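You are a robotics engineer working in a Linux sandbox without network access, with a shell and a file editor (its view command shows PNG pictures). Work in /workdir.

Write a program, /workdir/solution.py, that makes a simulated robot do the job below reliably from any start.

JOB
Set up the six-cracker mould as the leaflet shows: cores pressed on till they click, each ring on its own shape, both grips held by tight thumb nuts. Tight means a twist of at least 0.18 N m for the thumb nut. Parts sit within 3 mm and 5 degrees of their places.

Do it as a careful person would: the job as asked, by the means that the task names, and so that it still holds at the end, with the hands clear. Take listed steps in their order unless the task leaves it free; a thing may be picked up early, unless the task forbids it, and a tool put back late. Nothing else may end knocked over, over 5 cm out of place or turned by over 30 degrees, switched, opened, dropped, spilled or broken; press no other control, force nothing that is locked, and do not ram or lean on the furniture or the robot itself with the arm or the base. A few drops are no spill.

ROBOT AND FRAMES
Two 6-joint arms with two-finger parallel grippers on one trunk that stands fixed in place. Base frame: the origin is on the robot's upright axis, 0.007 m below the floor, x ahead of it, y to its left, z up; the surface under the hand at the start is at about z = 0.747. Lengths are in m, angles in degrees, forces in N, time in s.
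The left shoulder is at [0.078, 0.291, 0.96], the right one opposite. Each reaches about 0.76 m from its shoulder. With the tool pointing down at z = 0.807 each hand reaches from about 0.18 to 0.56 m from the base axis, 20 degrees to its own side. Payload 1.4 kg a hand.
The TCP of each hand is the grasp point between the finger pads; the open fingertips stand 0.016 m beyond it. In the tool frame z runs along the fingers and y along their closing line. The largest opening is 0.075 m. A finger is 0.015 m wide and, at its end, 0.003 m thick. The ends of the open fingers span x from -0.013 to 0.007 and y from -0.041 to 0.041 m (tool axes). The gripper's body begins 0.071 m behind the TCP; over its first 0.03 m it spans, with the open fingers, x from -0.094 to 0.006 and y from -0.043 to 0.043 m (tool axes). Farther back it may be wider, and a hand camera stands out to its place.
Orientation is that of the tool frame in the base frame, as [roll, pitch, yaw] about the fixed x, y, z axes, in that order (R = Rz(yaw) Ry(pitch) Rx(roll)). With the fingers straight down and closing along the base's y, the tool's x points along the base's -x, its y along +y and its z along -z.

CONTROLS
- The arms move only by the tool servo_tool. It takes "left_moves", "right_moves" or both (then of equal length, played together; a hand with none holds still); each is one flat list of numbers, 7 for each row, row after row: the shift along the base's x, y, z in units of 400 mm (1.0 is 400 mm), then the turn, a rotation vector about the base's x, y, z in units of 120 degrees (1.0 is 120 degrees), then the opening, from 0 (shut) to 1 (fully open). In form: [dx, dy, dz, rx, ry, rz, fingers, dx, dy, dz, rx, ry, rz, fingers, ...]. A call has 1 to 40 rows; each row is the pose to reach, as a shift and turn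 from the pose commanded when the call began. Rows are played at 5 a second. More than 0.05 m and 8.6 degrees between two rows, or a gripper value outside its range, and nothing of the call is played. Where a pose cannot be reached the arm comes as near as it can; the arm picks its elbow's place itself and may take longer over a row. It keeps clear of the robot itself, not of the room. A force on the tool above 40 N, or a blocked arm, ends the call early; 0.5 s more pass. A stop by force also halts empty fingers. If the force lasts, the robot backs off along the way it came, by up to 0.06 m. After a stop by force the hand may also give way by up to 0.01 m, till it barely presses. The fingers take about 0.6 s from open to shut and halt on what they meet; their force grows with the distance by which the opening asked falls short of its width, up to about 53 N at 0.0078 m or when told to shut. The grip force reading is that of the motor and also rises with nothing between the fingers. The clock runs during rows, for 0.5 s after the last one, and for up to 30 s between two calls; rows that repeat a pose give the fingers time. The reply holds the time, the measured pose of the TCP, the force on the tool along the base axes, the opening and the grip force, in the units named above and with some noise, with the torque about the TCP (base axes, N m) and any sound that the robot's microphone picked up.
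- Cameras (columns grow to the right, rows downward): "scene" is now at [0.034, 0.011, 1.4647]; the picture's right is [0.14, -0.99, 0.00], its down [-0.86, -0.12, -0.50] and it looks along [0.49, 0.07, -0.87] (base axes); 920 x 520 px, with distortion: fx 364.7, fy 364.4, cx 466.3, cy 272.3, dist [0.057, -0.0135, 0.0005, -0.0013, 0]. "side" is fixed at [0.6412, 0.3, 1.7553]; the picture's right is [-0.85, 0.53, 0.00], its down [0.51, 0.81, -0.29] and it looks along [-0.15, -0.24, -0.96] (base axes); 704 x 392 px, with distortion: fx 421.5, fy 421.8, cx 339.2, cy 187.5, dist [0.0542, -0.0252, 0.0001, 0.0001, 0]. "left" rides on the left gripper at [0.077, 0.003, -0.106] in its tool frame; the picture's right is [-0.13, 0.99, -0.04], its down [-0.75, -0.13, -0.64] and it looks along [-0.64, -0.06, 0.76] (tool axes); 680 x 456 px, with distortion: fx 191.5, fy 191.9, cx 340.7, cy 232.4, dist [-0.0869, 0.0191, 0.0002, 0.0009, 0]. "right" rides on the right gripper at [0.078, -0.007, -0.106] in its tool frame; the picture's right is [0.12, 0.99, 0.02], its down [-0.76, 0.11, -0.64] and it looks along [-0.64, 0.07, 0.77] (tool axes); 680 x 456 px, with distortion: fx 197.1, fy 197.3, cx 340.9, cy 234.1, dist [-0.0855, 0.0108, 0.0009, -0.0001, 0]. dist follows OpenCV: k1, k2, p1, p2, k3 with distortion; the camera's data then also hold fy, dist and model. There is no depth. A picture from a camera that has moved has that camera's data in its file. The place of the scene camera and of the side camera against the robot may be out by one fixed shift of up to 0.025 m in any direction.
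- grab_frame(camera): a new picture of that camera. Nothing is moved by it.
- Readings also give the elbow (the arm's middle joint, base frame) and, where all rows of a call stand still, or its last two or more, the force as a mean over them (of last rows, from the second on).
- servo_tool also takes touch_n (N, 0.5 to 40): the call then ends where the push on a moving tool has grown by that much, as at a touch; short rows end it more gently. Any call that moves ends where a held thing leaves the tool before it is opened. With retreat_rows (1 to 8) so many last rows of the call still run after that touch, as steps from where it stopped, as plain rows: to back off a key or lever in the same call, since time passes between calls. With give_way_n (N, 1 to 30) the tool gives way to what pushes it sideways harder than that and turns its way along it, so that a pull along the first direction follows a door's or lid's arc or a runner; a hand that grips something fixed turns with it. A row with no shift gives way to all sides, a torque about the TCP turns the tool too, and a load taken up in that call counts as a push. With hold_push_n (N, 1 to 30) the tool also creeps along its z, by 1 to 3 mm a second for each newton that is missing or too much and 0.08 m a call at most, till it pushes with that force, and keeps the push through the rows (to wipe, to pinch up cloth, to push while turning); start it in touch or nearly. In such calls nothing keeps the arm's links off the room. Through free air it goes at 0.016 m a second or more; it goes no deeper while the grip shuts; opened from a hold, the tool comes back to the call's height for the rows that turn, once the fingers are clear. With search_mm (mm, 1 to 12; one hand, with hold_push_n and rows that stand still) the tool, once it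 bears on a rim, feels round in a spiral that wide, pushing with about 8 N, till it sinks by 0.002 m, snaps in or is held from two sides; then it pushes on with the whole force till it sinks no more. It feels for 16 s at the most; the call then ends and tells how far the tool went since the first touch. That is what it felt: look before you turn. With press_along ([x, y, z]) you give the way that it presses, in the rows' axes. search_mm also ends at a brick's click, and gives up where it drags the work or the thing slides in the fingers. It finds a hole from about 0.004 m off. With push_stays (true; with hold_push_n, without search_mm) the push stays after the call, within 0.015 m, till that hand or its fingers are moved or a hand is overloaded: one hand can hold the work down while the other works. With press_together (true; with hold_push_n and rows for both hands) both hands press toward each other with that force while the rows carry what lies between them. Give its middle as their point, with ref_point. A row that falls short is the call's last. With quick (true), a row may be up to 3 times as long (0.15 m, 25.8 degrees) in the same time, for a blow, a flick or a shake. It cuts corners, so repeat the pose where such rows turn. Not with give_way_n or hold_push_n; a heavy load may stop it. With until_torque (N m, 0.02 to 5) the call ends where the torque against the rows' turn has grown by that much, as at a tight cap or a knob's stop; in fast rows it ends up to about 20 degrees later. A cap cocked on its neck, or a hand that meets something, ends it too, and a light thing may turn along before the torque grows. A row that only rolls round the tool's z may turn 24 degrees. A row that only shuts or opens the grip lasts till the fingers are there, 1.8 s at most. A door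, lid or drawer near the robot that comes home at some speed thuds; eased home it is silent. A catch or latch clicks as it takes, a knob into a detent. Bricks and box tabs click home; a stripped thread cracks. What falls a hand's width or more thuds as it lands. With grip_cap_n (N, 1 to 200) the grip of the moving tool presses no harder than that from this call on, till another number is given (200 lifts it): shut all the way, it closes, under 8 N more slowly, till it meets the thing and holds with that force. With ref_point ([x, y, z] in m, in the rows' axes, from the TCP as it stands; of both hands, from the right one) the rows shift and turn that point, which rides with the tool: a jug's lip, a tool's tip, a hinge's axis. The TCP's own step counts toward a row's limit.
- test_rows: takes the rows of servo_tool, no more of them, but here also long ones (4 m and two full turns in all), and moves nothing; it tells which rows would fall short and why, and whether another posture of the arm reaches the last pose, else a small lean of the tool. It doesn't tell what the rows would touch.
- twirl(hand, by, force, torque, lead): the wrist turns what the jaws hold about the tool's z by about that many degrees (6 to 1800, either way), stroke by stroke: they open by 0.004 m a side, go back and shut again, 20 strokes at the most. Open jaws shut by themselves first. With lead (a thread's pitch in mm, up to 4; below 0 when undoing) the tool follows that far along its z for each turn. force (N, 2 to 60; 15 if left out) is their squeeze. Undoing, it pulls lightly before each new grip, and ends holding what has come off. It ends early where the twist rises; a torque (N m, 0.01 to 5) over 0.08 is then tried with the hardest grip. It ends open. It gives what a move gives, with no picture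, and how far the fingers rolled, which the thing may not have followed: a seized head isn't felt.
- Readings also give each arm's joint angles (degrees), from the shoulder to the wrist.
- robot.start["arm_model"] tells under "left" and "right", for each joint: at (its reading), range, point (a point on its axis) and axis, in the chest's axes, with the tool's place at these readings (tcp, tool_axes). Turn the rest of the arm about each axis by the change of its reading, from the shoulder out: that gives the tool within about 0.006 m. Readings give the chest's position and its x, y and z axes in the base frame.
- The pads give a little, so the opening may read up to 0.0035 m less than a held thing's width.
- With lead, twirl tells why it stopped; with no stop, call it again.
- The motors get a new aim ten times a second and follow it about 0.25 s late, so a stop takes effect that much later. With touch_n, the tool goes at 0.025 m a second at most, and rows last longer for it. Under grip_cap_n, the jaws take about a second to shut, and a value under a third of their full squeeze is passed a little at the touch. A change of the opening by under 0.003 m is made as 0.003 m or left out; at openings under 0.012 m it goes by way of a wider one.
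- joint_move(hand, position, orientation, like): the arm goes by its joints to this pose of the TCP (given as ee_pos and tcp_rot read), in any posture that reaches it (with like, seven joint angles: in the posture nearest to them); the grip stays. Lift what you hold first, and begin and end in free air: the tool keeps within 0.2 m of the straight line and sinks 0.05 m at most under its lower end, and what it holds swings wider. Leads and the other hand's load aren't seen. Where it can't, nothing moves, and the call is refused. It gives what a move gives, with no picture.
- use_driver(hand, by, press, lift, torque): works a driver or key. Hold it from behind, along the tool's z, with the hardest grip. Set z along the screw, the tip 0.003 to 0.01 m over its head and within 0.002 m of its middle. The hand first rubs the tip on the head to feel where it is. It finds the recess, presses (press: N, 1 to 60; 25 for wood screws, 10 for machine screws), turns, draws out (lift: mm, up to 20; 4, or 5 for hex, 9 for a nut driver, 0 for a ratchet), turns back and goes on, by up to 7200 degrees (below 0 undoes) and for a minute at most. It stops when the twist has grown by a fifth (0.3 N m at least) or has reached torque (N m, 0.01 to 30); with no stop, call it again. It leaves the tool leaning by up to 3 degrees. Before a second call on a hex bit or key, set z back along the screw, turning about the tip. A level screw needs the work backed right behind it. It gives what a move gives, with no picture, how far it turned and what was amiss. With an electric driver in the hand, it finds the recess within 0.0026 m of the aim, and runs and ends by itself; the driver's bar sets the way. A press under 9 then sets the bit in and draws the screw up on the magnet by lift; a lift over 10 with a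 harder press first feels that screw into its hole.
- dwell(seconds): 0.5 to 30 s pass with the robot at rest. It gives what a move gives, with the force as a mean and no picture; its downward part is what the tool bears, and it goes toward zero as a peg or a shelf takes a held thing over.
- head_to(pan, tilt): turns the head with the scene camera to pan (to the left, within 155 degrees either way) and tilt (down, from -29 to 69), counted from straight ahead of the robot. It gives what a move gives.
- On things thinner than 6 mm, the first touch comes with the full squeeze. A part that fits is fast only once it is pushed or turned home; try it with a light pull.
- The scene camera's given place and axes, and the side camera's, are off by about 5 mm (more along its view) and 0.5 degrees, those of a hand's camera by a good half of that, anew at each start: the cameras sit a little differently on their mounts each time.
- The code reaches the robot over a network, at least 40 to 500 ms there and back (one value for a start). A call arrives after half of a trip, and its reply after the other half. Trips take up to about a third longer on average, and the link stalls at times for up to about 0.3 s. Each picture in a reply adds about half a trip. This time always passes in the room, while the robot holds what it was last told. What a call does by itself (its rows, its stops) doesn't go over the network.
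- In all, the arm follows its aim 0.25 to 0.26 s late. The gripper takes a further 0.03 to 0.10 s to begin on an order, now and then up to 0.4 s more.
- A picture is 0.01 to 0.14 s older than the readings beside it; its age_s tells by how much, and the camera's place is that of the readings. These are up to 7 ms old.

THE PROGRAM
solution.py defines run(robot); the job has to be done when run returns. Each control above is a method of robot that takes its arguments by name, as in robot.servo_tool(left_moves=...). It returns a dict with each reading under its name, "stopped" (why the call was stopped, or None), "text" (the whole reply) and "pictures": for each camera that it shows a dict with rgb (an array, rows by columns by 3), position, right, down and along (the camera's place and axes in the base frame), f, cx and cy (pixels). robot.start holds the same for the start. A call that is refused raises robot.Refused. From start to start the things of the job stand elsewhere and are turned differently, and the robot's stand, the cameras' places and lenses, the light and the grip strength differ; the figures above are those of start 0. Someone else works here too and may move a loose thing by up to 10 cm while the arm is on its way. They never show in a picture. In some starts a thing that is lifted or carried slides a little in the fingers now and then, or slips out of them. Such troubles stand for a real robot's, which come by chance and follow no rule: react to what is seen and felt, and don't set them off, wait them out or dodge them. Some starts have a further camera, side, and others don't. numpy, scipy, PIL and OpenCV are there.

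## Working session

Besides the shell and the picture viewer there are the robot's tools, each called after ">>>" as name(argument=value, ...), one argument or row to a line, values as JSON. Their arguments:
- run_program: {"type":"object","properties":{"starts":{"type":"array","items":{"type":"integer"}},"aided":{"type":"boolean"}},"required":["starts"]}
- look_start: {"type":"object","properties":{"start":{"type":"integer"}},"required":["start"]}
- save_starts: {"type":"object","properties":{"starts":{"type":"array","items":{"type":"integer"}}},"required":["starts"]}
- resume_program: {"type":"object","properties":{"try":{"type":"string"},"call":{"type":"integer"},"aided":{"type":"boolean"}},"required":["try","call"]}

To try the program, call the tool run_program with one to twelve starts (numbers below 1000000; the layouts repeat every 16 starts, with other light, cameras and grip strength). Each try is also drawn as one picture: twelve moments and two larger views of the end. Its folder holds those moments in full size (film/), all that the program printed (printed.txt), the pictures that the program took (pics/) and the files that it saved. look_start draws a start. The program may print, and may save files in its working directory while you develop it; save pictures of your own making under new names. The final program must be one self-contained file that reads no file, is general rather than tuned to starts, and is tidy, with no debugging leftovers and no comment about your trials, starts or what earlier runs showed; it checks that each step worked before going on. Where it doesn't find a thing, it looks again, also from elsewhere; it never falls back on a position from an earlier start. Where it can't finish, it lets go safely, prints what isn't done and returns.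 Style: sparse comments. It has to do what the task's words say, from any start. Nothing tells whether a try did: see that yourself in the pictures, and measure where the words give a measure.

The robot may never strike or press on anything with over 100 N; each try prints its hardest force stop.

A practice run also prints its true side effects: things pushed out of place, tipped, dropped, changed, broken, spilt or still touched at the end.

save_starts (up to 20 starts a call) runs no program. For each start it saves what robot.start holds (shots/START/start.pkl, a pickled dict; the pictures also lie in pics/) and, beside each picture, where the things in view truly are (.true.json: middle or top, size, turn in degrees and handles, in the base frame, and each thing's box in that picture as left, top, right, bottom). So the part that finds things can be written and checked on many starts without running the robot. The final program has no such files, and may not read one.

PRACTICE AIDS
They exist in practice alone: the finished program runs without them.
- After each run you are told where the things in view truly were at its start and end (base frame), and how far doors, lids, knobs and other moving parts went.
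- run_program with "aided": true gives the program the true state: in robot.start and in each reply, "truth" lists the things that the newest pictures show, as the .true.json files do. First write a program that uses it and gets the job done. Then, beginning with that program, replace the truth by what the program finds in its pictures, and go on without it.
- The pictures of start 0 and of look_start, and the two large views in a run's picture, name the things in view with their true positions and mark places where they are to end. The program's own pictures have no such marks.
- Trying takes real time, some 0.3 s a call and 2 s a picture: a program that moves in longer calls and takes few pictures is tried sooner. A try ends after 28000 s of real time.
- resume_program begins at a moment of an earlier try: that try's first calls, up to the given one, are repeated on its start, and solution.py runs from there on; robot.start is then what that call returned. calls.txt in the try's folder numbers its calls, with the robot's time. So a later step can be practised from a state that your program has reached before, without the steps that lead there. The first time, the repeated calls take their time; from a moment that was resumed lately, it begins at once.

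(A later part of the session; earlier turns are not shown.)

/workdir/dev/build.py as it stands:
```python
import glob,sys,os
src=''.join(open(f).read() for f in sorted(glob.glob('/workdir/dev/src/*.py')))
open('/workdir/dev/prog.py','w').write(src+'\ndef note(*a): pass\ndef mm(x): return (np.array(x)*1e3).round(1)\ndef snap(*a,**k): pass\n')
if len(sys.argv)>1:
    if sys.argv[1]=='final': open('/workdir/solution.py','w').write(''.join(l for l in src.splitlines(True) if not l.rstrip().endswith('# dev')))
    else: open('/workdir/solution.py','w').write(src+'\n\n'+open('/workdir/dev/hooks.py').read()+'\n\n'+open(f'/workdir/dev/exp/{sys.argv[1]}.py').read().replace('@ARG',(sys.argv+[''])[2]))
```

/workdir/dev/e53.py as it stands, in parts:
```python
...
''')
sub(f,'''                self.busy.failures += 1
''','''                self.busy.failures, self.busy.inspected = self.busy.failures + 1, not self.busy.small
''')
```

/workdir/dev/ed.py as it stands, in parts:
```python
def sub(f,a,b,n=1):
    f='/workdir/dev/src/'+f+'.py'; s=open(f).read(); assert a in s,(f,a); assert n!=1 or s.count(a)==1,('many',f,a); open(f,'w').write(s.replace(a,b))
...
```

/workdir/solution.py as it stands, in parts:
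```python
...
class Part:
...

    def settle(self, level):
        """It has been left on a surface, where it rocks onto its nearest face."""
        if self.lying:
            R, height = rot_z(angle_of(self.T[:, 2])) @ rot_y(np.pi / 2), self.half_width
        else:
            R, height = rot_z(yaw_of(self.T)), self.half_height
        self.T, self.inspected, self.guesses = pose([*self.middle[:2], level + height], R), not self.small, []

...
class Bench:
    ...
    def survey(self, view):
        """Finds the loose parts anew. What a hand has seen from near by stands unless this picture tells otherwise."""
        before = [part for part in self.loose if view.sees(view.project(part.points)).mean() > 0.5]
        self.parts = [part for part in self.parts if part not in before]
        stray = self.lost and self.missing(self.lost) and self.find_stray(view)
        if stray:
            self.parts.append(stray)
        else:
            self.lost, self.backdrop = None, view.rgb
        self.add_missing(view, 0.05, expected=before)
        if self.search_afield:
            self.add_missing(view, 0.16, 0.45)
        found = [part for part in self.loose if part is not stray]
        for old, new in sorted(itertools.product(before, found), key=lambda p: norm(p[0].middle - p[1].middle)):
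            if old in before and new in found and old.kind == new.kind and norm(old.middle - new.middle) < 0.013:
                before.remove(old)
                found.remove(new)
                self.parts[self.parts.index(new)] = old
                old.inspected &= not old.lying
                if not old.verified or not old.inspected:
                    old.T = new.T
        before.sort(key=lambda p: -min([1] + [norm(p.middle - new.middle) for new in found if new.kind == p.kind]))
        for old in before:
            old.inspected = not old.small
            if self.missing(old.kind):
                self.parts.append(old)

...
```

```bash
cd /workdir && cat dev/src/g_plan.py; cat dev/st.py; cat dev/q7.py | head -30
```

```text
# ---------------------------------------------------------------- choosing grasps and places

LEANS = rad(np.arange(0, 51, 5))
AZIMUTHS = rad(np.arange(0, 360, 15))
PLAY = np.array([0.010, 0.0065, 0.004])
Move = namedtuple("Move", "cost arm part lean pick place seat by_ends", defaults=[None] * 7)
NO_MOVE = Move(np.inf)


def cheapest(moves):
    return min(moves, key=lambda move: move.cost, default=NO_MOVE)


def hand_points(arm, opening):
    """Points on the hand, each with the room it needs below and beside it."""
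    rows = []
    for back in (0, 0.004, 0.008, 0.013, 0.019, 0.027, 0.037, 0.047, 0.057, 0.064, 0.069, 0.071, 0.082):
        rear = -np.interp(back, (0, 0.057, 0.066, 0.071), (0.004, 0.057, 0.073, 0.095))
        outer = opening / 2 + 0.003 + 0.26 * back
        for x, y in ((0.007, opening / 2), (rear, opening / 2), (0.007, outer), (rear / 2, outer), (rear, outer)):
            rows += [(x, side * y, 0.015 - back, 0.05 * back, 0.07 * back) for side in (-1, 1)]
    rows += [(x, y, -0.071, 0.005, 0.008) for x in (-0.094, -0.07, 0.006) for y in np.linspace(-0.043, 0.043, 5)]
    rows += [(x, y, -0.1, 0.005, 0.008) for x in (-0.094, 0.006) for y in (-0.043, 0, 0.043)]
    for lens in (arm.mount[:3, 3], (0.075, 0, -0.114)):
        rows += [(*lens, 0.015, 0.011), (*lens, 0.008, 0.018)]
    return np.array(rows + [(*-TOOL, 0.055, 0.045)])


def tip_drop(lean):
    """How far the finger tips reach below the pinch."""
    return 0.007 * np.cos(lean) + 0.006 * abs(np.sin(lean))


class Room:
    """For any point over the bench, how far it is sideways from the nearest thing that reaches its height.

    One part may be left out. Where a hand sees that part sunk into the board, it sees all round it as much lower."""

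    def __init__(self, bench, but=None):
        heights = bench.relief(but)
        self.corner, self.levels, self.but = bench.corner, np.unique(heights[::2, ::2]), but
        cells = (cv2.distanceTransform((heights <= z).astype(np.uint8), cv2.DIST_L2, 5) for z in (0, *self.levels))
        self.fields = np.array([cv2.convertScaleAbs(np.minimum(distances, 85), alpha=3) for distances in cells])
        if but:
            self.levels -= np.clip(bench.level(but.middle) + 0.0005 - but.points[:, 2].min(), 0, 0.004)

    def free(self, X, below=0.0):
        i, j = np.moveaxis(np.clip((X - self.corner)[..., :2] / MAP_CELL + 0.5, 0, MAP_SIZE - 1).astype(int), -1, 0)
        return (self.fields[np.searchsorted(self.levels, X[..., 2] - below), i, j] / 3 - 0.5) * MAP_CELL

    def clearance(self, T, points):
        return (self.free(apply(T, points[:, :3]), points[:, 3]) - points[:, 4]).min(-1)

    def pinches_more(self, T, width):
        """Whether another thing would come between the fingers as they close on the part that is left out."""
        edges = [(x, side * (width / 2 - 0.003), 0.013 - back)
                 for back in np.arange(0, 0.06, 0.006) for x in (0.005, -back) for side in (-1, 1)]
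        return self.but is not None and self.free(apply(T, edges)).min(-1) < 0

    def rate(self, arm, T, width):
        """The cost of each hand pose round something of this width, infinite where it won't do, and its opening."""
        openings = np.clip(width + 2 * PLAY, 0, FULL_GAP)
        costs, reached = np.full(T.shape[:-2] + PLAY.shape, np.inf), arm.spare(T) > rad(1.5)
        for i, opening in enumerate(openings):
            room = np.minimum(self.clearance(T[reached], hand_points(arm, opening)), PLAY[i])
            spare = arm.spare(T[reached], opening)
            cost = 3 * (1 - room / PLAY[0]) ** 4 + 5 * np.maximum(1 - room / 0.003, 0)
            cost += 2 * np.maximum(1 - spare / rad(14), 0) ** 2
            costs[..., i][reached] = np.where((room > 0) & (spare > rad(1.5)), cost, np.inf)
        return np.where(self.pinches_more(T, width), np.inf, costs.min(-1)), openings[costs.argmin(-1)]


def lean_cost(lean):
    return ((lean - rad(20)) / rad(30)) ** 2


def vagueness(arm, part, lean, T):
    """A hand that leans far sees poorly what it holds, and a stretched arm comes to rest far off its aim."""
    easy = rad(29 if part.kind == "nut" else 35)
    return 1.5 * max((lean - easy) / rad(7), 0) ** 2 + 4 * max(1 - arm.spare(T) / rad(8), 0)


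def grasps(part, T, leans, by_ends=False):
    """Hand poses, by lean and azimuth, that take a part at pose T. A lying one is first taken towards its lower end."""
    leans, along = np.reshape(leans, (-1, 1)), angle_of(T[:, 2])
    if abs(T[2, 2]) >= 0.5:
        level = T if T[2, 2] > 0 else T @ pose(R=rot_x(np.pi))
        short = part.overhang + 0.003 * (part.kind in SIDES) * (leans[..., None] > rad(47))
        return level @ hand_pose(part.pinch - short * heading(part.azimuths), part.azimuths, leans)
    point = T[:3, 3] + np.maximum(tip_drop(leans) + 0.0012 - part.half_width, 0)[..., None] * UP
    if by_ends:
        off = np.array([(0, 0, 0.0015), (0, 0.004, 0.0015), (0, -0.004, 0.0015), (0, 0, 0.009)] * 2) @ rot_z(-along)
        return hand_pose(point + off, along + np.repeat([np.pi / 2, -np.pi / 2], 4), leans)
    return hand_pose(point + 0.002 * T[:3, 2], along + np.array([np.pi, 0]), leans)


def round_nut(point, azimuth, lean):
    """Hand poses for turning a nut. It sits well ahead in the pads, for a hard twist rolls it backwards."""
    return hand_pose(point - 0.003 * heading(azimuth), azimuth, lean)


class Planner:
    """The ways to move one part, as things lie now. It is not put down near a part that is to be shunned."""

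    def __init__(self, bench, hands, part, shunned=None):
        self.bench, self.hands, self.part, self.shunned, self.room = bench, hands, part, shunned, Room(bench, part)
        xs, ys = (np.arange(margin - half, half - 0.02, 0.016) for half, margin in zip(bench.board_half, (0.06, 0.024)))
        spots = apply(bench.board, list(itertools.product(xs, ys, [0])))
        around = self.space(spots) - part.half_width
        good = (around > 0.011) & (norm((spots - part.middle)[:, :2], axis=1) > 0.02 * (part.failures > 0))
        self.spots = spots[good]
        self.spot_costs = 2 * np.maximum(1 - around[good] / 0.045, 0) ** 2 + norm(self.spots - part.middle, axis=1)
        self.whim, self.rated = np.random.default_rng(part.failures), {}

    def space(self, X):
        """The free board round these points. Where a part was lost from sight, it may still stand."""
        limits = [self.room.free(X + 0.003 * UP), self.bench.inset(X)]
        limits += [norm((X - place)[..., :2], axis=-1) - 0.015 for place in self.bench.phantoms]
        if self.shunned:
            limits.append(norm(X - self.shunned.middle, axis=-1) - self.shunned.half_width - 0.04)
        return np.min(limits, 0)

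    def rate(self, arm, T, by_ends=False):
        """After failures some chance enters, so that another way gets tried."""
        costs = self.room.rate(arm, T, self.part.width(by_ends))[0]
        return costs + 0.5 * min(self.part.failures, 3) * self.whim.random(costs.shape)

    def best_by_lean(self, arm, T, leans):
        poses = grasps(self.part, T, leans)
        ahead = poses[..., 1, 1] * np.cos(arm.bearing(T[:3, 3])) - poses[..., 0, 1] * np.sin(arm.bearing(T[:3, 3]))
        askew = np.maximum(abs(poses[..., 2, 1]) - 0.2, 0)
        costs = self.rate(arm, poses) + 0.3 * (1 - ahead) + 10 * askew
        return costs.min(1), poses[np.arange(len(poses)), costs.argmin(1)]

    def seatings(self, seats):
        """For each arm and lean, the best way into one of the seats, as yet without a pick."""
        part = self.part
        for arm in self.hands:
            ways = [(*self.best_by_lean(arm, self.bench.plate @ seat.place, LEANS), seat) for seat in seats]
            for i, lean in enumerate(LEANS):
                moves = []
                for costs, places, seat in ways:
                    cost = costs[i] + lean_cost(lean) + vagueness(arm, part, lean, places[i])
                    cost += norm(places[i, :3, 3] - part.middle)
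                    moves.append(Move(cost, arm, part, lean, None, places[i], seat))
                if cheapest(moves).cost < np.inf:
                    yield cheapest(moves)

    def to_seat(self, seats):
        moves = []
        for move in self.seatings(seats):
            (cost,), (pick,) = self.best_by_lean(move.arm, self.part.T, move.lean)
            moves.append(move._replace(cost=move.cost + cost, pick=pick))
        return cheapest(moves)

    def spot_poses(self, lean, lying):
        part = self.part
        height = max(tip_drop(lean) + 0.0012, part.half_width) if lying else part.half_height + part.pinch[2]
        return hand_pose(self.spots[:, None] + height * UP, AZIMUTHS, lean)

    def rate_spots(self, arm, lean, lying, by_ends=False):
        key = (arm, lean, lying, by_ends)
        if key not in self.rated:
            self.rated[key] = self.rate(arm, self.spot_poses(lean, lying), by_ends)
        return self.rated[key]

    def handiness(self, seats):
        """For each spot and azimuth, the cost of bringing the upright part from there into a seat."""
        seatings = sorted(self.seatings(seats), key=lambda move: move.cost)
        takers = [move for arm in self.hands for move in [m for m in seatings if m.arm is arm][:2]]
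        takers = takers or [Move(0, arm, lean=rad(40)) for arm in self.hands]
        costs = np.min([move.cost + self.rate_spots(move.arm, move.lean, False) for move in takers], 0)
        return np.min([np.roll(costs, int(round(a / AZIMUTHS[1])), 1) for a in self.part.azimuths], 0)

    def best_spot(self, arm, lean, lying, later=0, by_ends=False):
        costs = self.rate_spots(arm, lean, lying, by_ends) + later + self.spot_costs[:, None]
        if self.part.kind == "grip":
            axis = self.spots[:, None, None] + np.linspace(-0.055, 0.055, 7)[:, None] * heading(AZIMUTHS)[:, None]
            costs[self.space(axis).min(-1) < 0.024] = np.inf
        if not costs.size:
            return np.inf, None
        return costs.min(), self.spot_poses(lean, lying).reshape(-1, 4, 4)[costs.argmin()]

    def to_spot(self, seats):
        """A move to a free spot on the board that leaves the part upright, or a step nearer to that."""
        later = np.minimum(self.handiness(seats), np.inf if seats and self.part.upright else 8)
        if self.part.lying:
            return cheapest(move for arm in self.hands
                            for move in (*self.uprightings(arm, later), *self.turnings(arm, later)))
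        moves, swing = [], rad(85 if self.part.kind == "nut" else 70)
        for arm in self.hands:
            leans = rad([-30, -20, -10] * self.part.leaning + [0, 10, 20, 30, 40] * bool(self.part.upright) + [45, 50])
            for lean, cost, pick in zip(leans, *self.best_by_lean(arm, self.part.T, leans)):
                if cost < np.inf:
                    more, place = (self.best_spot(arm, lean, False, later) if self.part.upright
                                   else self.best_spot(arm, lean - swing, True))
                    cost += lean_cost(np.pi - tilt_of(pick)) * (1 + 2 * self.part.leaning)
                    moves.append(Move(cost + more, arm, self.part, lean, pick, place))
        return cheapest(moves)

    def put_aside(self, arm):
        """Where to put down a part that is in the hand, so that it stands if that can be had."""
        axis = arm.hold[:3, 2]
        lean = np.arctan2(-axis[0], -axis[2])
        lying = not rad(-35) < lean < rad(55)
        lean = np.clip(wrap(lean + np.pi / 2, np.pi) if lying else lean, rad(-35), rad(50))
        cost, place = self.best_spot(arm, lean, lying)
        return place if cost < np.inf else None

    def stroke(self, point):
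        """The arm, lean and run of azimuths that turn a nut at this point farthest clockwise in one grip."""
        ways = []
        for arm, lean in itertools.product(self.hands, LEANS):
            azimuths = arm.bearing(point) + rad(np.arange(77, -78, -7))
            costs = self.room.rate(arm, round_nut(point, azimuths, lean), self.part.width())[0]
            for limit in (0.15, 0.5, 1.2):
                for first, last in np.nonzero(np.diff(np.r_[False, costs < limit, False]))[0].reshape(-1, 2):
                    worth = np.log(last - first) - limit - abs(lean - rad(15))
                    worth += 0.2 * self.part.failures * self.whim.random()
                    ways += [(worth, arm, lean, azimuths[first:last])] * int(last - first > 6)
        if not ways:
            raise Trouble("there is no room to turn a nut")
        return max(ways, key=lambda way: way[0])[1:]

    def rakings(self, grip):
        """Ways to draw a ring nearer with a grip, held by one end, that slopes into it. Their place is a path."""
        ring, source = self.part, Planner(self.bench, self.hands, grip)
        inside = np.r_[ring.middle[:2], self.bench.level(ring.points).max() + 2 * ring.half_height - 0.012]
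        for arm, lean in itertools.product(self.hands, LEANS[-4:]):
            (cost,), (pick,) = source.best_by_lean(arm, grip.T, lean)
            if cost == np.inf:
                continue
            end = grip.middle + grip.body.offsets[0] * heading(azimuth_of(pick)) - grip.half_height * UP
            for turn, slope, short in itertools.product((-20, -10, 0, 10, 20), (7, 11, 15), (0, 0.007, 0.014)):
                azimuth = arm.bearing(ring.middle) + rad(turn)
                way = -np.arange(0, 0.07, 0.003)[:, None] * heading(azimuth)
                clear = np.logical_and.accumulate(self.room.free(ring.middle + way, 0.003) > ring.body.radius)
                way = way[:max(clear.sum(), 9)]
                T = hand_pose(np.zeros(3), azimuth, lean - rad(slope))
                path = shifted(T, inside - short * heading(azimuth) - apply(T @ inv(pick), end) + way)
                more = source.rate(arm, path).max() + 200 * short - slope / 4 - len(way) / 8
                yield Move(cost + more, arm, grip, lean, pick, path)

    def draggings(self):
        """Ways to slide the part to where it has most room, with shut fingers on it or in it. Their place is a path."""
        part, hollow = self.part, self.part.kind in SIDES
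        foot = np.vstack(np.linspace(part.points, np.roll(part.points, 1, 0), 9))
        foot[:, 2] = self.bench.board[2, 3]
        way = max(heading(AZIMUTHS), key=lambda way: sum(self.space(foot + s * way).min() for s in (0.015, 0.035)))
        steps = np.arange(0, 0.04 + 0.015 * hollow, 0.003)[:, None] * way
        top = np.r_[part.middle[:2], part.points[:, 2].max() - 0.008 * hollow]
        for arm, lean in itertools.product(self.hands, LEANS[::2]):
            paths = hand_pose(top + tip_drop(lean) * UP + steps, AZIMUTHS[:, None], lean)
            costs = self.room.rate(arm, paths, 0.0)[0].max(1) + lean_cost(lean + rad(10))
            costs += 0.3 * part.failures * self.whim.random(costs.shape)
            yield Move(costs.min(), arm, part, lean, None, paths[costs.argmin()])

    def uprightings(self, arm, later):
        """The hand swings a lying part most of the way up, and it rocks the rest."""
        leans = np.arange(-40, 56, 5)
        picks = grasps(self.part, self.part.T, rad(leans))
        stand = functools.cache(lambda lean: self.best_spot(arm, rad(lean), False, later))
        for ((i, flipped), cost), rest in itertools.product(np.ndenumerate(self.rate(arm, picks)), (0, 5, 10, 15, 20)):
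            lean = leans[i] + (90 - rest) * (1 if flipped else -1)
            if cost < np.inf and -40 <= lean <= 50:
                more, place = stand(lean)
                yield Move(cost + more + (rest / 14) ** 2, arm, self.part, rad(leans[i]), picks[i, flipped], place)

    def turnings(self, arm, later):
        """A lying part, taken by its sides or by its ends, is laid where it can be stood up next."""
        steep = np.min([self.rate_spots(hand, rad(45), True) for hand in self.hands], 0) + later.min(initial=8) + 3
        for by_ends, lean in itertools.product((False, True), rad([-20, 0, 15, 30, 40])):
            picks = grasps(self.part, self.part.T, lean, by_ends)[0]
            for pick, cost in zip(picks, self.rate(arm, picks, by_ends)):
                if cost < np.inf:
                    turn = azimuth_of(pick) - angle_of(-self.part.T[:, 2])
                    more, place = self.best_spot(arm, lean, True, np.roll(steep, round(turn / AZIMUTHS[1]), 1), by_ends)
                    total = cost + more + lean_cost(lean) / 4 + 150 * norm(apply(pick, PINCH) - self.part.middle)
                    yield Move(total, arm, self.part, lean, pick, place, None, by_ends)
import sys; sys.path.insert(0,'/workdir/dev')
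import types
src=open('/workdir/dev/prog.py').read()+'\n'+open('/workdir/dev/hooks.py').read()
exec(compile(src,'prog','exec'),globals())
from common import rundir,pickles,getpic
class Dummy:
    Refused=Exception
def state(run,n):
    job=restore(Dummy(),rundir(run).split("/")[-1]+f"/state_{n}.pkl");refresh(job);return job
KIND=_KIND
def snap(*a,**k): pass
NOTES=[]
def note(*a): NOTES.append(' '.join(map(str,a)))
# tighten: plate-based point vs direct nut fit
from st import *
import st,glob,re
def hand_view(job,L,run,n):
    p=getpic(run,n);a=job.arms[p['cam']=='right'];m=max(k for k in L if k<n and a.name+'_ee_pos' in L[k][2]);a.held=None;a.read(L[m][2])
    return a,a.view(p,a.q,0,a.gap)
if __name__=='__main__':
  ims=[]
  for d in sorted(glob.glob('runs/040_*')):
    run='40_'+d.split('start')[1];L={n:(name,k,r) for n,name,k,r in pickles(d+'/log.pkl')};o=[]
    for l in open(d+'/notes.txt'):
        if l.startswith('STATE'): s=int(l.split()[1])
        if l.startswith('tighten'):
            job=state(run,s);B=job.bench;seat=[x for x in B.steps[3] if str(x).startswith(l.split()[1])][0]
            n=min(k for k in L if k>s and L[k][0]=='grab_frame');a,v=hand_view(job,L,run,n)
            P=job.plate_seen(v)@seat.place;f=Fit([v],seat.part.shape,P,[.005,.005,.001,1e-3,1e-3,1e-3],(),(12,8,5,3,2));R=rot_z(azimuth_of(v.tool))
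            o.append(f"{n} {mm((P-B.plate@seat.place)[:3,3]@R).round()} nut{mm((f.T-P)[:2,3]@R[:2,:2]).round()}")
    print(run,*o[:3],sep=' | ')
```

```bash
cd /workdir && cat dev/ed.py && grep -n "not [a-z.]*small" dev/src/*.py | grep -v "# dev" | grep inspected && grep -n "def refresh" -A25 dev/hooks.py
```

```text
def sub(f,a,b,n=1):
    f='/workdir/dev/src/'+f+'.py'; s=open(f).read(); assert a in s,(f,a); assert n!=1 or s.count(a)==1,('many',f,a); open(f,'w').write(s.replace(a,b))
def between(f,a,z,b):
    f='/workdir/dev/src/'+f+'.py'; s=open(f).read(); i=s.index(a); j=s.index(z,i) if z else len(s); open(f,'w').write(s[:i]+b+s[j:])
dev/src/c_parts.py:60:        self.seat, self.inspected, self.verified, self.failures = None, not self.small, False, failures
dev/src/c_parts.py:114:        self.T, self.inspected, self.guesses = pose([*self.middle[:2], level + height], R), not self.small, []
dev/src/c_parts.py:137:        self.part.seat, self.part.inspected = None, not self.small
dev/src/f_bench.py:363:            old.inspected = not old.small
dev/src/i_handling.py:96:        arm, part.failures, part.verified, part.inspected = move.arm, part.failures + 1, False, not part.small
dev/src/j_job.py:113:                self.busy.failures, self.busy.inspected = self.busy.failures + 1, not self.busy.small
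76:def refresh(job):
77-    for p in job.bench.parts:
78-        q = Part(p.kind, job.bench.k, p.T)
79-        for a, b in q.__dict__.items():
80-            if a in ('shape', 'body', 'bulk', 'pinch', 'half_height') or a not in p.__dict__: setattr(p, a, b)
81-    for pal in [job.palette] + [a.palette for a in job.arms]: pal.update()
82-    for a in job.arms: a.errors = np.r_[a.errors, np.zeros(30 - len(a.errors))]; a.__dict__.setdefault('width', 0.075)
83-    job.setbacks, job.whim = 0, np.random.default_rng(0)
84-    job.arms[1].twin, job.arms[0].twin = job.arms; job.bench.__dict__.setdefault('lost', None); b = job.bench.__dict__.get('backdrop'); job.bench.backdrop = None if b is None else b.astype(np.float32)
85-    job.bench.__dict__.setdefault('home', job.bench.board); job.bench.__dict__.setdefault('strip', 0.04)
86-    for s, t in zip(job.bench.seats, sum(leaflet_steps(job.bench.k), [])):
87-        for a, b in t.__dict__.items():
88-            if a not in ('part', 'done'): setattr(s, a, b)
```

```bash
cd /workdir && cat > dev/e76.py <<'EOF'
from ed import *
sub('c_parts', '''    def settle(self, level):''', '''    def disturb(self):
        """It may have been touched, so how it lies is in doubt again."""
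        self.inspected = not (self.small or self.guesses)

    def settle(self, level):''')
sub('f_bench', "            old.inspected = not old.small\n", "            old.disturb()\n")
sub('j_job', "                self.busy.failures, self.busy.inspected = self.busy.failures + 1, not self.busy.small\n",
    "                self.busy.failures += 1\n                self.busy.disturb()\n")
sub('i_handling', "        arm, part.failures, part.verified, part.inspected = move.arm, part.failures + 1, False, not part.small\n",
    "        arm, part.failures, part.verified = move.arm, part.failures + 1, False\n        part.disturb()\n")
sub('f_bench', '''        if stray:
            self.parts.append(stray)
''', '''        if stray:
            stray.failures += sum(old.failures for old in before if old.guesses)
            before = [old for old in before if not old.guesses]
            self.parts.append(stray)
''')
EOF
python3 dev/e76.py && python3 dev/build.py drops "{'limit':4500,'drops':{'core':2,'ring':3,'grip':2,'nut':3},201:{'ring':2,'grip':3,'nut':4},202:{'grip':3,'nut':4},203:{'grip':2,'nut':4},204:{'core':5,'ring':4}}" && python3 -m py_compile solution.py; cat dev/hooks.py | head -75
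```

```text
# ======== dev only
import pickle as _pk, os as _os, time as _time, traceback as _tb
np.set_printoptions(precision=4, suppress=True, linewidth=170)
class Logged:
    def __init__(s, r, pics=False):
        _R[0] = s; s._t0 = _time.time(); s.limit = 1e9; s._pics = pics; s._r = r; s.start = r.start; s.Refused = r.Refused; s.n = 0; s.truth = r.start.get('truth'); s.last = r.start
        s._f = open('log.pkl', 'wb'); _pk.dump((0, 'start', {}, {a: b for a, b in r.start.items() if a != 'pictures'}), s._f)
    def __getattr__(s, name):
        def call(**k):
            if _time.time() - s._t0 > s.limit: raise RuntimeError('time limit')
            s.n += 1
            try: r = getattr(s._r, name)(**k)
            except s.Refused as e:
                _pk.dump((s.n, name, k, {'refused': str(e)}), s._f); s._f.flush(); raise
            if r.get('truth'): s.truth = r['truth']
            if s._pics and name == 'grab_frame':
                p = dict(r['pictures'][k['camera']]); p['rgb'] = cv2.imencode('.png', np.asarray(p['rgb'], np.uint8))[1]; p['cam'] = k['camera']
                _os.makedirs('kept', exist_ok=True); _pk.dump(p, open(f'kept/{s.n}.pkl', 'wb'))
            if 'left_ee_pos' in r: s.last = r
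            _pk.dump((s.n, name, k, {a: b for a, b in r.items() if a != 'pictures'}), s._f); s._f.flush()
            return r
        return call
def note(*a):
    with open('notes.txt', 'a') as f: print(*a, file=f)
def keep(name, x):
    with open(name + '.pkl', 'ab') as f: _pk.dump(x, f)
class _P(_pk.Pickler):
    def persistent_id(s, o):
        if isinstance(o, Logged): return '#robot'
        if isinstance(o, type) and globals().get(o.__name__) is o and o.__module__ == Logged.__module__: return o.__name__
    def reducer_override(s, o):
        if type(o).__module__ == Logged.__module__ and globals().get(type(o).__name__) is type(o):
            import copyreg; return copyreg._reconstructor, (type(o), object, None), o.__dict__
        return NotImplemented
def save(job, label=''):
    r = job.robot; r.dwell(seconds=0.5)
    B = job.bench; keep = B.backdrop; B.backdrop = None if keep is None else keep.astype(np.uint8)
    with open(f'state_{r.n}.pkl', 'wb') as f: _P(f).dump(job)
    B.backdrop = keep
    note('STATE', r.n, label)
def restore(robot, path):
    class U(_pk.Unpickler):
        def persistent_load(s, i): return robot if i == '#robot' else globals()[i]
    robot.n = int(path.split('_')[-1][:-4])
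    return U(open('/workdir/runs/' + path, 'rb')).load()
def mm(x): return (np.array(x) * 1e3).round(1)
_R = [None]
def snap(view, items, label, half=None):
    try:
        pts = [view.project(apply(T, outline(view, shape, T, gap=2.0)[0])) for shape, T in items]
        al = np.vstack(pts); H, W = view.blind.shape; al = al[(al[:, 0] > 0) & (al[:, 0] < W) & (al[:, 1] > 0) & (al[:, 1] < H)]
        c = (al.min(0) + al.max(0)) / 2 if len(al) else np.array([W, H]) / 2
        h = int(half or (max(np.ptp(al, axis=0).max() * 0.55 + 15, 36) if len(al) else 200)); S = 480 if half else 240
        x0, y0 = int(c[0]) - h, int(c[1]) - h; k = S / (2 * h)
        im = np.pad(view.rgb[..., ::-1].astype(np.uint8), ((600, 600), (600, 600), (0, 0)))[y0 + 600:y0 + 2 * h + 600, x0 + 600:x0 + 2 * h + 600]
        im = cv2.resize(im, (S, S), interpolation=cv2.INTER_CUBIC)
        for u in (al - [x0, y0] + .5) * k - .5: cv2.circle(im, tuple((u * 16).astype(int)), 8, (255, 255, 0), -1, cv2.LINE_AA, 4)
        n = _R[0].n; cv2.putText(im, f'{n} {label}', (3, 14), 0, 0.45, (0, 255, 0), 1, cv2.LINE_AA)
        _os.makedirs('snaps', exist_ok=True); i = len(_os.listdir('snaps'))
        cv2.imwrite(f'snaps/{i:04d}_{n}_{label.split()[0]}.jpg', im, [cv2.IMWRITE_JPEG_QUALITY, 88])
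    except Exception as e: note('snap failed', e)
_KIND = {'mould core': 'core', 'thumb nut': 'nut', 'wooden grip': 'grip', 'round ring': 'yellow', 'square ring': 'green', 'six-sided ring': 'pink'}
def audit(cell):
    T = [t for t in cell.robot.truth or [] if t['name'] in _KIND]; B = cell.bench; pairs = []
    for t in T:
        c = [p for p in B.parts if p.kind == _KIND[t['name']]]
        if c: pairs.append((t, min(c, key=lambda p: norm(p.middle - t['centre']))))
    if not pairs: return
    d = np.median([p.middle - t['centre'] for t, p in pairs], 0); out = []; used = []
    for t in T:
        c = [p for p in B.parts if p.kind == _KIND[t['name']] and p not in used and norm(p.middle - d - t['centre']) < 0.014]
        if c: used.append(min(c, key=lambda p: norm(p.middle - d - t['centre'])))
        else: out.append(f"MISSED {_KIND[t['name']]} {t['centre']} t{t['tilt']}")
    out += [f'EXTRA {p.kind} {p.middle.round(3)}' for p in B.loose if p not in used]
    if out: note('audit', cell.robot.n, '; '.join(out))
```

>>> run_program(
  starts=[201,202,203,204,196,194],
  aided=true,
)

```text
start 201: the program ran to its end; ended at 2525 s after 1291 calls; force stops 0; side effects: none; picture: runs/054_start201/film.png
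truly, at the start (base frame, m): round ring middle [0.679, 0.222, 0.752], turned -143.0 degrees; six-sided ring middle [0.606, 0.209, 0.752], turned -127.0 degrees; square ring middle [0.487, 0.237, 0.752], turned 57.0 degrees; round ring middle [0.557, -0.271, 0.752], turned 48.0 degrees; six-sided ring middle [0.483, -0.234, 0.752], turned -98.0 degrees; square ring middle [0.677, -0.283, 0.752], turned 77.0 degrees; wooden grip middle [0.466, 0.083, 0.752], turned 97.0 degrees; wooden grip middle [0.465, -0.09, 0.752], turned 72.0 degrees; mould core middle [0.416, 0.155, 0.751], turned -12.0 degrees; mould core middle [0.369, 0.125, 0.751], turned 96.0 degrees; mould core middle [0.387, 0.025, 0.751], turned -17.0 degrees; mould core middle [0.389, -0.017, 0.755], turned 151.0 degrees; mould core middle [0.385, -0.093, 0.755], turned 63.0 degrees; mould core middle [0.391, -0.135, 0.751], turned -53.0 degrees; thumb nut middle [0.432, 0.254, 0.749], turned -15.0 degrees; thumb nut middle [0.397, -0.178, 0.749], turned -105.0 degrees
truly, at the end (base frame, m): round ring middle [0.498, 0.069, 0.769], turned -171.0 degrees; six-sided ring middle [0.578, -0.017, 0.769], turned -92.0 degrees; square ring middle [0.582, 0.066, 0.769], turned -2.0 degrees; round ring middle [0.576, -0.099, 0.769], turned 77.0 degrees; six-sided ring middle [0.494, -0.013, 0.769], turned -33.0 degrees; square ring middle [0.49, -0.096, 0.769], turned -2.0 degrees; wooden grip middle [0.543, 0.139, 0.769], turned 177.0 degrees; wooden grip middle [0.53, -0.17, 0.769], turned -2.0 degrees; mould core middle [0.583, 0.066, 0.779], turned -41.0 degrees; mould core middle [0.491, -0.096, 0.779], turned 143.0 degrees; mould core middle [0.498, 0.069, 0.779], turned 138.0 degrees; mould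 core middle [0.494, -0.013, 0.779], turned 139.0 degrees; mould core middle [0.576, -0.099, 0.779], turned 18.0 degrees; mould core middle [0.579, -0.017, 0.779], turned 158.0 degrees; thumb nut middle [0.543, 0.14, 0.794], turned -85.0 degrees; thumb nut middle [0.53, -0.17, 0.787], turned 143.0 degrees

start 202: the program ran to its end; ended at 1725 s after 940 calls; force stops 0; side effects: none; picture: runs/054_start202/film.png
truly, at the start (base frame, m): round ring middle [0.771, 0.159, 0.762], turned -91.0 degrees; six-sided ring middle [0.624, 0.132, 0.762], turned 30.0 degrees; square ring middle [0.555, 0.154, 0.762], turned -88.0 degrees; round ring middle [0.601, -0.365, 0.762], turned -42.0 degrees; six-sided ring middle [0.48, -0.336, 0.762], turned 117.0 degrees; square ring middle [0.708, -0.341, 0.762], turned 100.0 degrees; wooden grip middle [0.51, 0.021, 0.762], turned -124.0 degrees; wooden grip middle [0.502, -0.17, 0.762], turned -129.0 degrees; mould core middle [0.437, 0.067, 0.761], turned 62.0 degrees; mould core middle [0.455, -0.003, 0.761], turned -17.0 degrees; mould core middle [0.435, -0.054, 0.761], turned -40.0 degrees; mould core middle [0.449, -0.097, 0.765], turned 160.0 degrees; mould core middle [0.458, -0.123, 0.761], turned -14.0 degrees; mould core middle [0.433, -0.182, 0.761], turned 26.0 degrees; thumb nut middle [0.435, 0.22, 0.76], turned 18.0 degrees; thumb nut middle [0.413, -0.242, 0.76], turned -17.0 degrees
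truly, at the end (base frame, m): round ring middle [0.511, 0.003, 0.778], turned -110.0 degrees; six-sided ring middle [0.581, -0.08, 0.778], turned 25.0 degrees; square ring middle [0.588, -0.005, 0.778], turned -95.0 degrees; round ring middle [0.574, -0.154, 0.778], turned 16.0 degrees; six-sided ring middle [0.504, -0.073, 0.778], turned -156.0 degrees; square ring middle [0.496, -0.148, 0.778], turned 84.0 degrees; wooden grip middle [0.556, 0.064, 0.778], turned -6.0 degrees; wooden grip middle [0.375, 0.012, 0.77], turned -165.0 degrees; mould core middle [0.512, 0.002, 0.787], turned -170.0 degrees; mould core middle [0.588, -0.005, 0.787], turned -145.0 degrees; mould core middle [0.574, -0.155, 0.787], turned -159.0 degrees; mould core middle [0.497, -0.147, 0.787], turned -151.0 degrees; mould core middle [0.581, -0.08, 0.787], turned 67.0 degrees; mould core middle [0.504, -0.072, 0.787], turned 106.0 degrees; thumb nut middle [0.377, 0.136, 0.76], turned 22.0 degrees; thumb nut middle [0.311, -0.233, 0.76], turned -16.0 degrees
 RuntimeError('given up')
                    ^^^^^^^^^^^^^^^^^^^^^^^^^^^^^^
RuntimeError: given up

start 203: the program ran to its end; ended at 1288 s after 642 calls; force stops 0; side effects: none; picture: runs/054_start203/film.png
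truly, at the start (base frame, m): round ring middle [0.67, 0.436, 0.758], turned 39.0 degrees; six-sided ring middle [0.553, 0.4, 0.761], turned 18.0 degrees; square ring middle [0.56, -0.07, 0.761], turned -64.0 degrees; round ring middle [0.462, 0.37, 0.761], turned 54.0 degrees; six-sided ring middle [0.656, -0.127, 0.761], turned 76.0 degrees; square ring middle [0.713, -0.043, 0.761], turned -109.0 degrees; wooden grip middle [0.485, 0.209, 0.761], turned 114.0 degrees; wooden grip middle [0.501, 0.045, 0.761], turned 107.0 degrees; mould core middle [0.412, 0.297, 0.76], turned -37.0 degrees; mould core middle [0.401, 0.176, 0.764], turned 92.0 degrees; mould core middle [0.42, 0.139, 0.764], turned -136.0 degrees; mould core middle [0.44, 0.082, 0.764], turned -105.0 degrees; mould core middle [0.459, 0.043, 0.76], turned -57.0 degrees; mould core middle [0.447, -0.014, 0.764], turned 179.0 degrees; thumb nut middle [0.375, 0.332, 0.759], turned 171.0 degrees; thumb nut middle [0.476, -0.131, 0.759], turned -161.0 degrees
truly, at the end (base frame, m): round ring middle [0.562, 0.055, 0.777], turned -12.0 degrees; six-sided ring middle [0.47, 0.109, 0.777], turned -16.0 degrees; square ring middle [0.487, 0.037, 0.777], turned -76.0 degrees; round ring middle [0.452, 0.181, 0.777], turned 29.0 degrees; six-sided ring middle [0.544, 0.128, 0.777], turned 103.0 degrees; square ring middle [0.527, 0.199, 0.777], turned -77.0 degrees; wooden grip middle [0.439, 0.227, 0.787], turned 174.0 degrees; wooden grip middle [0.518, -0.009, 0.784], turned 12.0 degrees; mould core middle [0.527, 0.2, 0.786], turned 111.0 degrees; mould core middle [0.545, 0.127, 0.786], turned 129.0 degrees; mould core middle [0.453, 0.182, 0.786], turned -99.0 degrees; mould core middle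 [0.488, 0.037, 0.786], turned -120.0 degrees; mould core middle [0.562, 0.055, 0.786], turned 123.0 degrees; mould core middle [0.47, 0.109, 0.786], turned -157.0 degrees; thumb nut middle [0.258, 0.306, 0.759], turned 171.0 degrees; thumb nut middle [0.358, -0.158, 0.759], turned -161.0 degrees
 RuntimeError('given up')
                    ^^^^^^^^^^^^^^^^^^^^^^^^^^^^^^
RuntimeError: given up

start 204: the program ran to its end; ended at 1662 s after 907 calls; force stops 0; side effects: none; picture: runs/054_start204/film.png
truly, at the start (base frame, m): round ring middle [0.708, 0.083, 0.756], turned -98.0 degrees; six-sided ring middle [0.572, -0.369, 0.756], turned -144.0 degrees; square ring middle [0.569, 0.152, 0.756], turned 148.0 degrees; round ring middle [0.675, -0.392, 0.756], turned 128.0 degrees; six-sided ring middle [0.43, -0.356, 0.756], turned 10.0 degrees; square ring middle [0.614, 0.12, 0.756], turned -31.0 degrees; wooden grip middle [0.519, -0.021, 0.756], turned -83.0 degrees; wooden grip middle [0.469, -0.183, 0.756], turned 67.0 degrees; mould core middle [0.377, 0.045, 0.746], turned 152.0 degrees; mould core middle [0.379, -0.014, 0.746], turned 3.0 degrees; mould core middle [0.424, -0.066, 0.759], turned -28.0 degrees; mould core middle [0.417, -0.138, 0.759], turned -104.0 degrees; mould core middle [0.402, -0.166, 0.759], turned -141.0 degrees; mould core middle [0.396, -0.221, 0.755], turned 52.0 degrees; thumb nut middle [0.431, 0.139, 0.753], turned -105.0 degrees; thumb nut middle [0.39, -0.321, 0.753], turned 75.0 degrees
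truly, at the end (base frame, m): round ring middle [0.605, 0.098, 0.756], turned -97.0 degrees; six-sided ring middle [0.476, -0.355, 0.756], turned -143.0 degrees; square ring middle [0.465, 0.165, 0.756], turned 149.0 degrees; round ring middle [0.579, -0.377, 0.756], turned 129.0 degrees; six-sided ring middle [0.334, -0.345, 0.756], turned 11.0 degrees; square ring middle [0.511, 0.134, 0.756], turned -30.0 degrees; wooden grip middle [0.417, -0.01, 0.756], turned -82.0 degrees; wooden grip middle [0.369, -0.171, 0.756], turned 69.0 degrees; mould core middle [0.473, 0.0, 0.774], turned 107.0 degrees; mould core middle [0.551, -0.189, 0.781], turned 108.0 degrees; mould core middle [0.482, 0.023, 0.77], turned -20.0 degrees; mould core middle [0.496, -0.033, 0.781], turned 113.0 degrees; mould core middle [0.476, -0.179, 0.781], turned -12.0 degrees; mould core middle [0.486, -0.106, 0.781], turned -171.0 degrees; thumb nut middle [0.445, 0.101, 0.753], turned -94.0 degrees; thumb nut middle [0.293, -0.31, 0.753], turned 76.0 degrees
aise RuntimeError('stuck')
                         ^^^^^^^^^^^^^^^^^^^^^^^^^^^
RuntimeError: stuck

start 196: the program ran to its end; ended at 2940 s after 1343 calls; force stops 0; side effects: none; picture: runs/054_start196/film.png
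truly, at the start (base frame, m): round ring middle [0.467, 0.3, 0.767], turned -84.0 degrees; six-sided ring middle [0.548, 0.281, 0.767], turned -96.0 degrees; square ring middle [0.615, 0.247, 0.767], turned 77.0 degrees; round ring middle [0.439, -0.221, 0.764], turned -111.0 degrees; six-sided ring middle [0.381, -0.138, 0.767], turned -138.0 degrees; square ring middle [0.589, -0.201, 0.765], turned -151.0 degrees; wooden grip middle [0.405, 0.166, 0.767], turned 43.0 degrees; wooden grip middle [0.387, -0.026, 0.767], turned -105.0 degrees; mould core middle [0.347, 0.277, 0.765], turned -12.0 degrees; mould core middle [0.29, 0.192, 0.756], turned 122.0 degrees; mould core middle [0.347, 0.109, 0.765], turned 48.0 degrees; mould core middle [0.341, 0.061, 0.765], turned 150.0 degrees; mould core middle [0.331, 0.036, 0.77], turned -178.0 degrees; mould core middle [0.323, -0.055, 0.765], turned 61.0 degrees; thumb nut middle [0.39, 0.327, 0.764], turned -62.0 degrees; thumb nut middle [0.283, -0.089, 0.764], turned -142.0 degrees
truly, at the end (base frame, m): round ring middle [0.51, 0.137, 0.782], turned -115.0 degrees; six-sided ring middle [0.572, 0.046, 0.782], turned -161.0 degrees; square ring middle [0.588, 0.122, 0.782], turned 79.0 degrees; round ring middle [0.557, -0.03, 0.782], turned -28.0 degrees; six-sided ring middle [0.495, 0.062, 0.782], turned -160.0 degrees; square ring middle [0.493, -0.016, 0.787], turned -94.0 degrees; wooden grip middle [0.405, 0.177, 0.767], turned 44.0 degrees; wooden grip middle [0.388, -0.025, 0.767], turned -106.0 degrees; mould core middle [0.51, 0.137, 0.792], turned 51.0 degrees; mould core middle [0.495, 0.062, 0.792], turned 97.0 degrees; mould core middle [0.588, 0.122, 0.792], turned 92.0 degrees; mould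 core middle [0.558, -0.029, 0.792], turned -22.0 degrees; mould core middle [0.528, 0.032, 0.781], turned 20.0 degrees; mould core middle [0.48, -0.014, 0.792], turned 112.0 degrees; thumb nut middle [0.39, 0.327, 0.764], turned -62.0 degrees; thumb nut middle [0.283, -0.089, 0.764], turned -142.0 degrees
ps if s in st and case['kind'] in SMALL]; case.clear()
ValueError: min() iterable argument is empty

start 194: the program ran to its end; ended at 1997 s after 1002 calls; force stops 0; side effects: none; picture: runs/054_start194/film.png
truly, at the start (base frame, m): round ring middle [0.391, 0.653, 0.756], turned 146.0 degrees; six-sided ring middle [0.308, 0.602, 0.756], turned 85.0 degrees; square ring middle [0.206, 0.571, 0.756], turned 160.0 degrees; round ring middle [0.611, 0.198, 0.756], turned -159.0 degrees; six-sided ring middle [0.503, 0.168, 0.756], turned -169.0 degrees; square ring middle [0.69, 0.289, 0.756], turned -59.0 degrees; wooden grip middle [0.324, 0.396, 0.756], turned 127.0 degrees; wooden grip middle [0.412, 0.259, 0.756], turned 133.0 degrees; mould core middle [0.204, 0.385, 0.755], turned -61.0 degrees; mould core middle [0.247, 0.347, 0.755], turned 6.0 degrees; mould core middle [0.306, 0.316, 0.755], turned 67.0 degrees; mould core middle [0.312, 0.291, 0.759], turned -175.0 degrees; mould core middle [0.338, 0.25, 0.755], turned 17.0 degrees; mould core middle [0.369, 0.208, 0.755], turned 121.0 degrees; thumb nut middle [0.167, 0.471, 0.753], turned 28.0 degrees; thumb nut middle [0.463, 0.092, 0.753], turned -82.0 degrees
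truly, at the end (base frame, m): round ring middle [0.395, 0.47, 0.773], turned 79.0 degrees; six-sided ring middle [0.445, 0.405, 0.773], turned -52.0 degrees; square ring middle [0.461, 0.522, 0.773], turned 128.0 degrees; round ring middle [0.562, 0.393, 0.773], turned -149.0 degrees; six-sided ring middle [0.511, 0.457, 0.773], turned -112.0 degrees; square ring middle [0.495, 0.341, 0.773], turned -52.0 degrees; wooden grip middle [0.355, 0.313, 0.764], turned -165.0 degrees; wooden grip middle [0.572, 0.31, 0.773], turned -142.0 degrees; mould core middle [0.395, 0.47, 0.783], turned 136.0 degrees; mould core middle [0.461, 0.522, 0.783], turned -153.0 degrees; mould core middle [0.499, 0.413, 0.772], turned -103.0 degrees; mould core middle [0.445, 0.406, 0.783], turned -51.0 degrees; mould core middle [0.496, 0.341, 0.783], turned -112.0 degrees; mould core middle [0.562, 0.392, 0.783], turned -81.0 degrees; thumb nut middle [0.463, 0.092, 0.753], turned -82.0 degrees; mould board middle [0.415, 0.381, 0.741], turned -52.0 degrees
 RuntimeError('given up')
                    ^^^^^^^^^^^^^^^^^^^^^^^^^^^^^^
RuntimeError: given up
```

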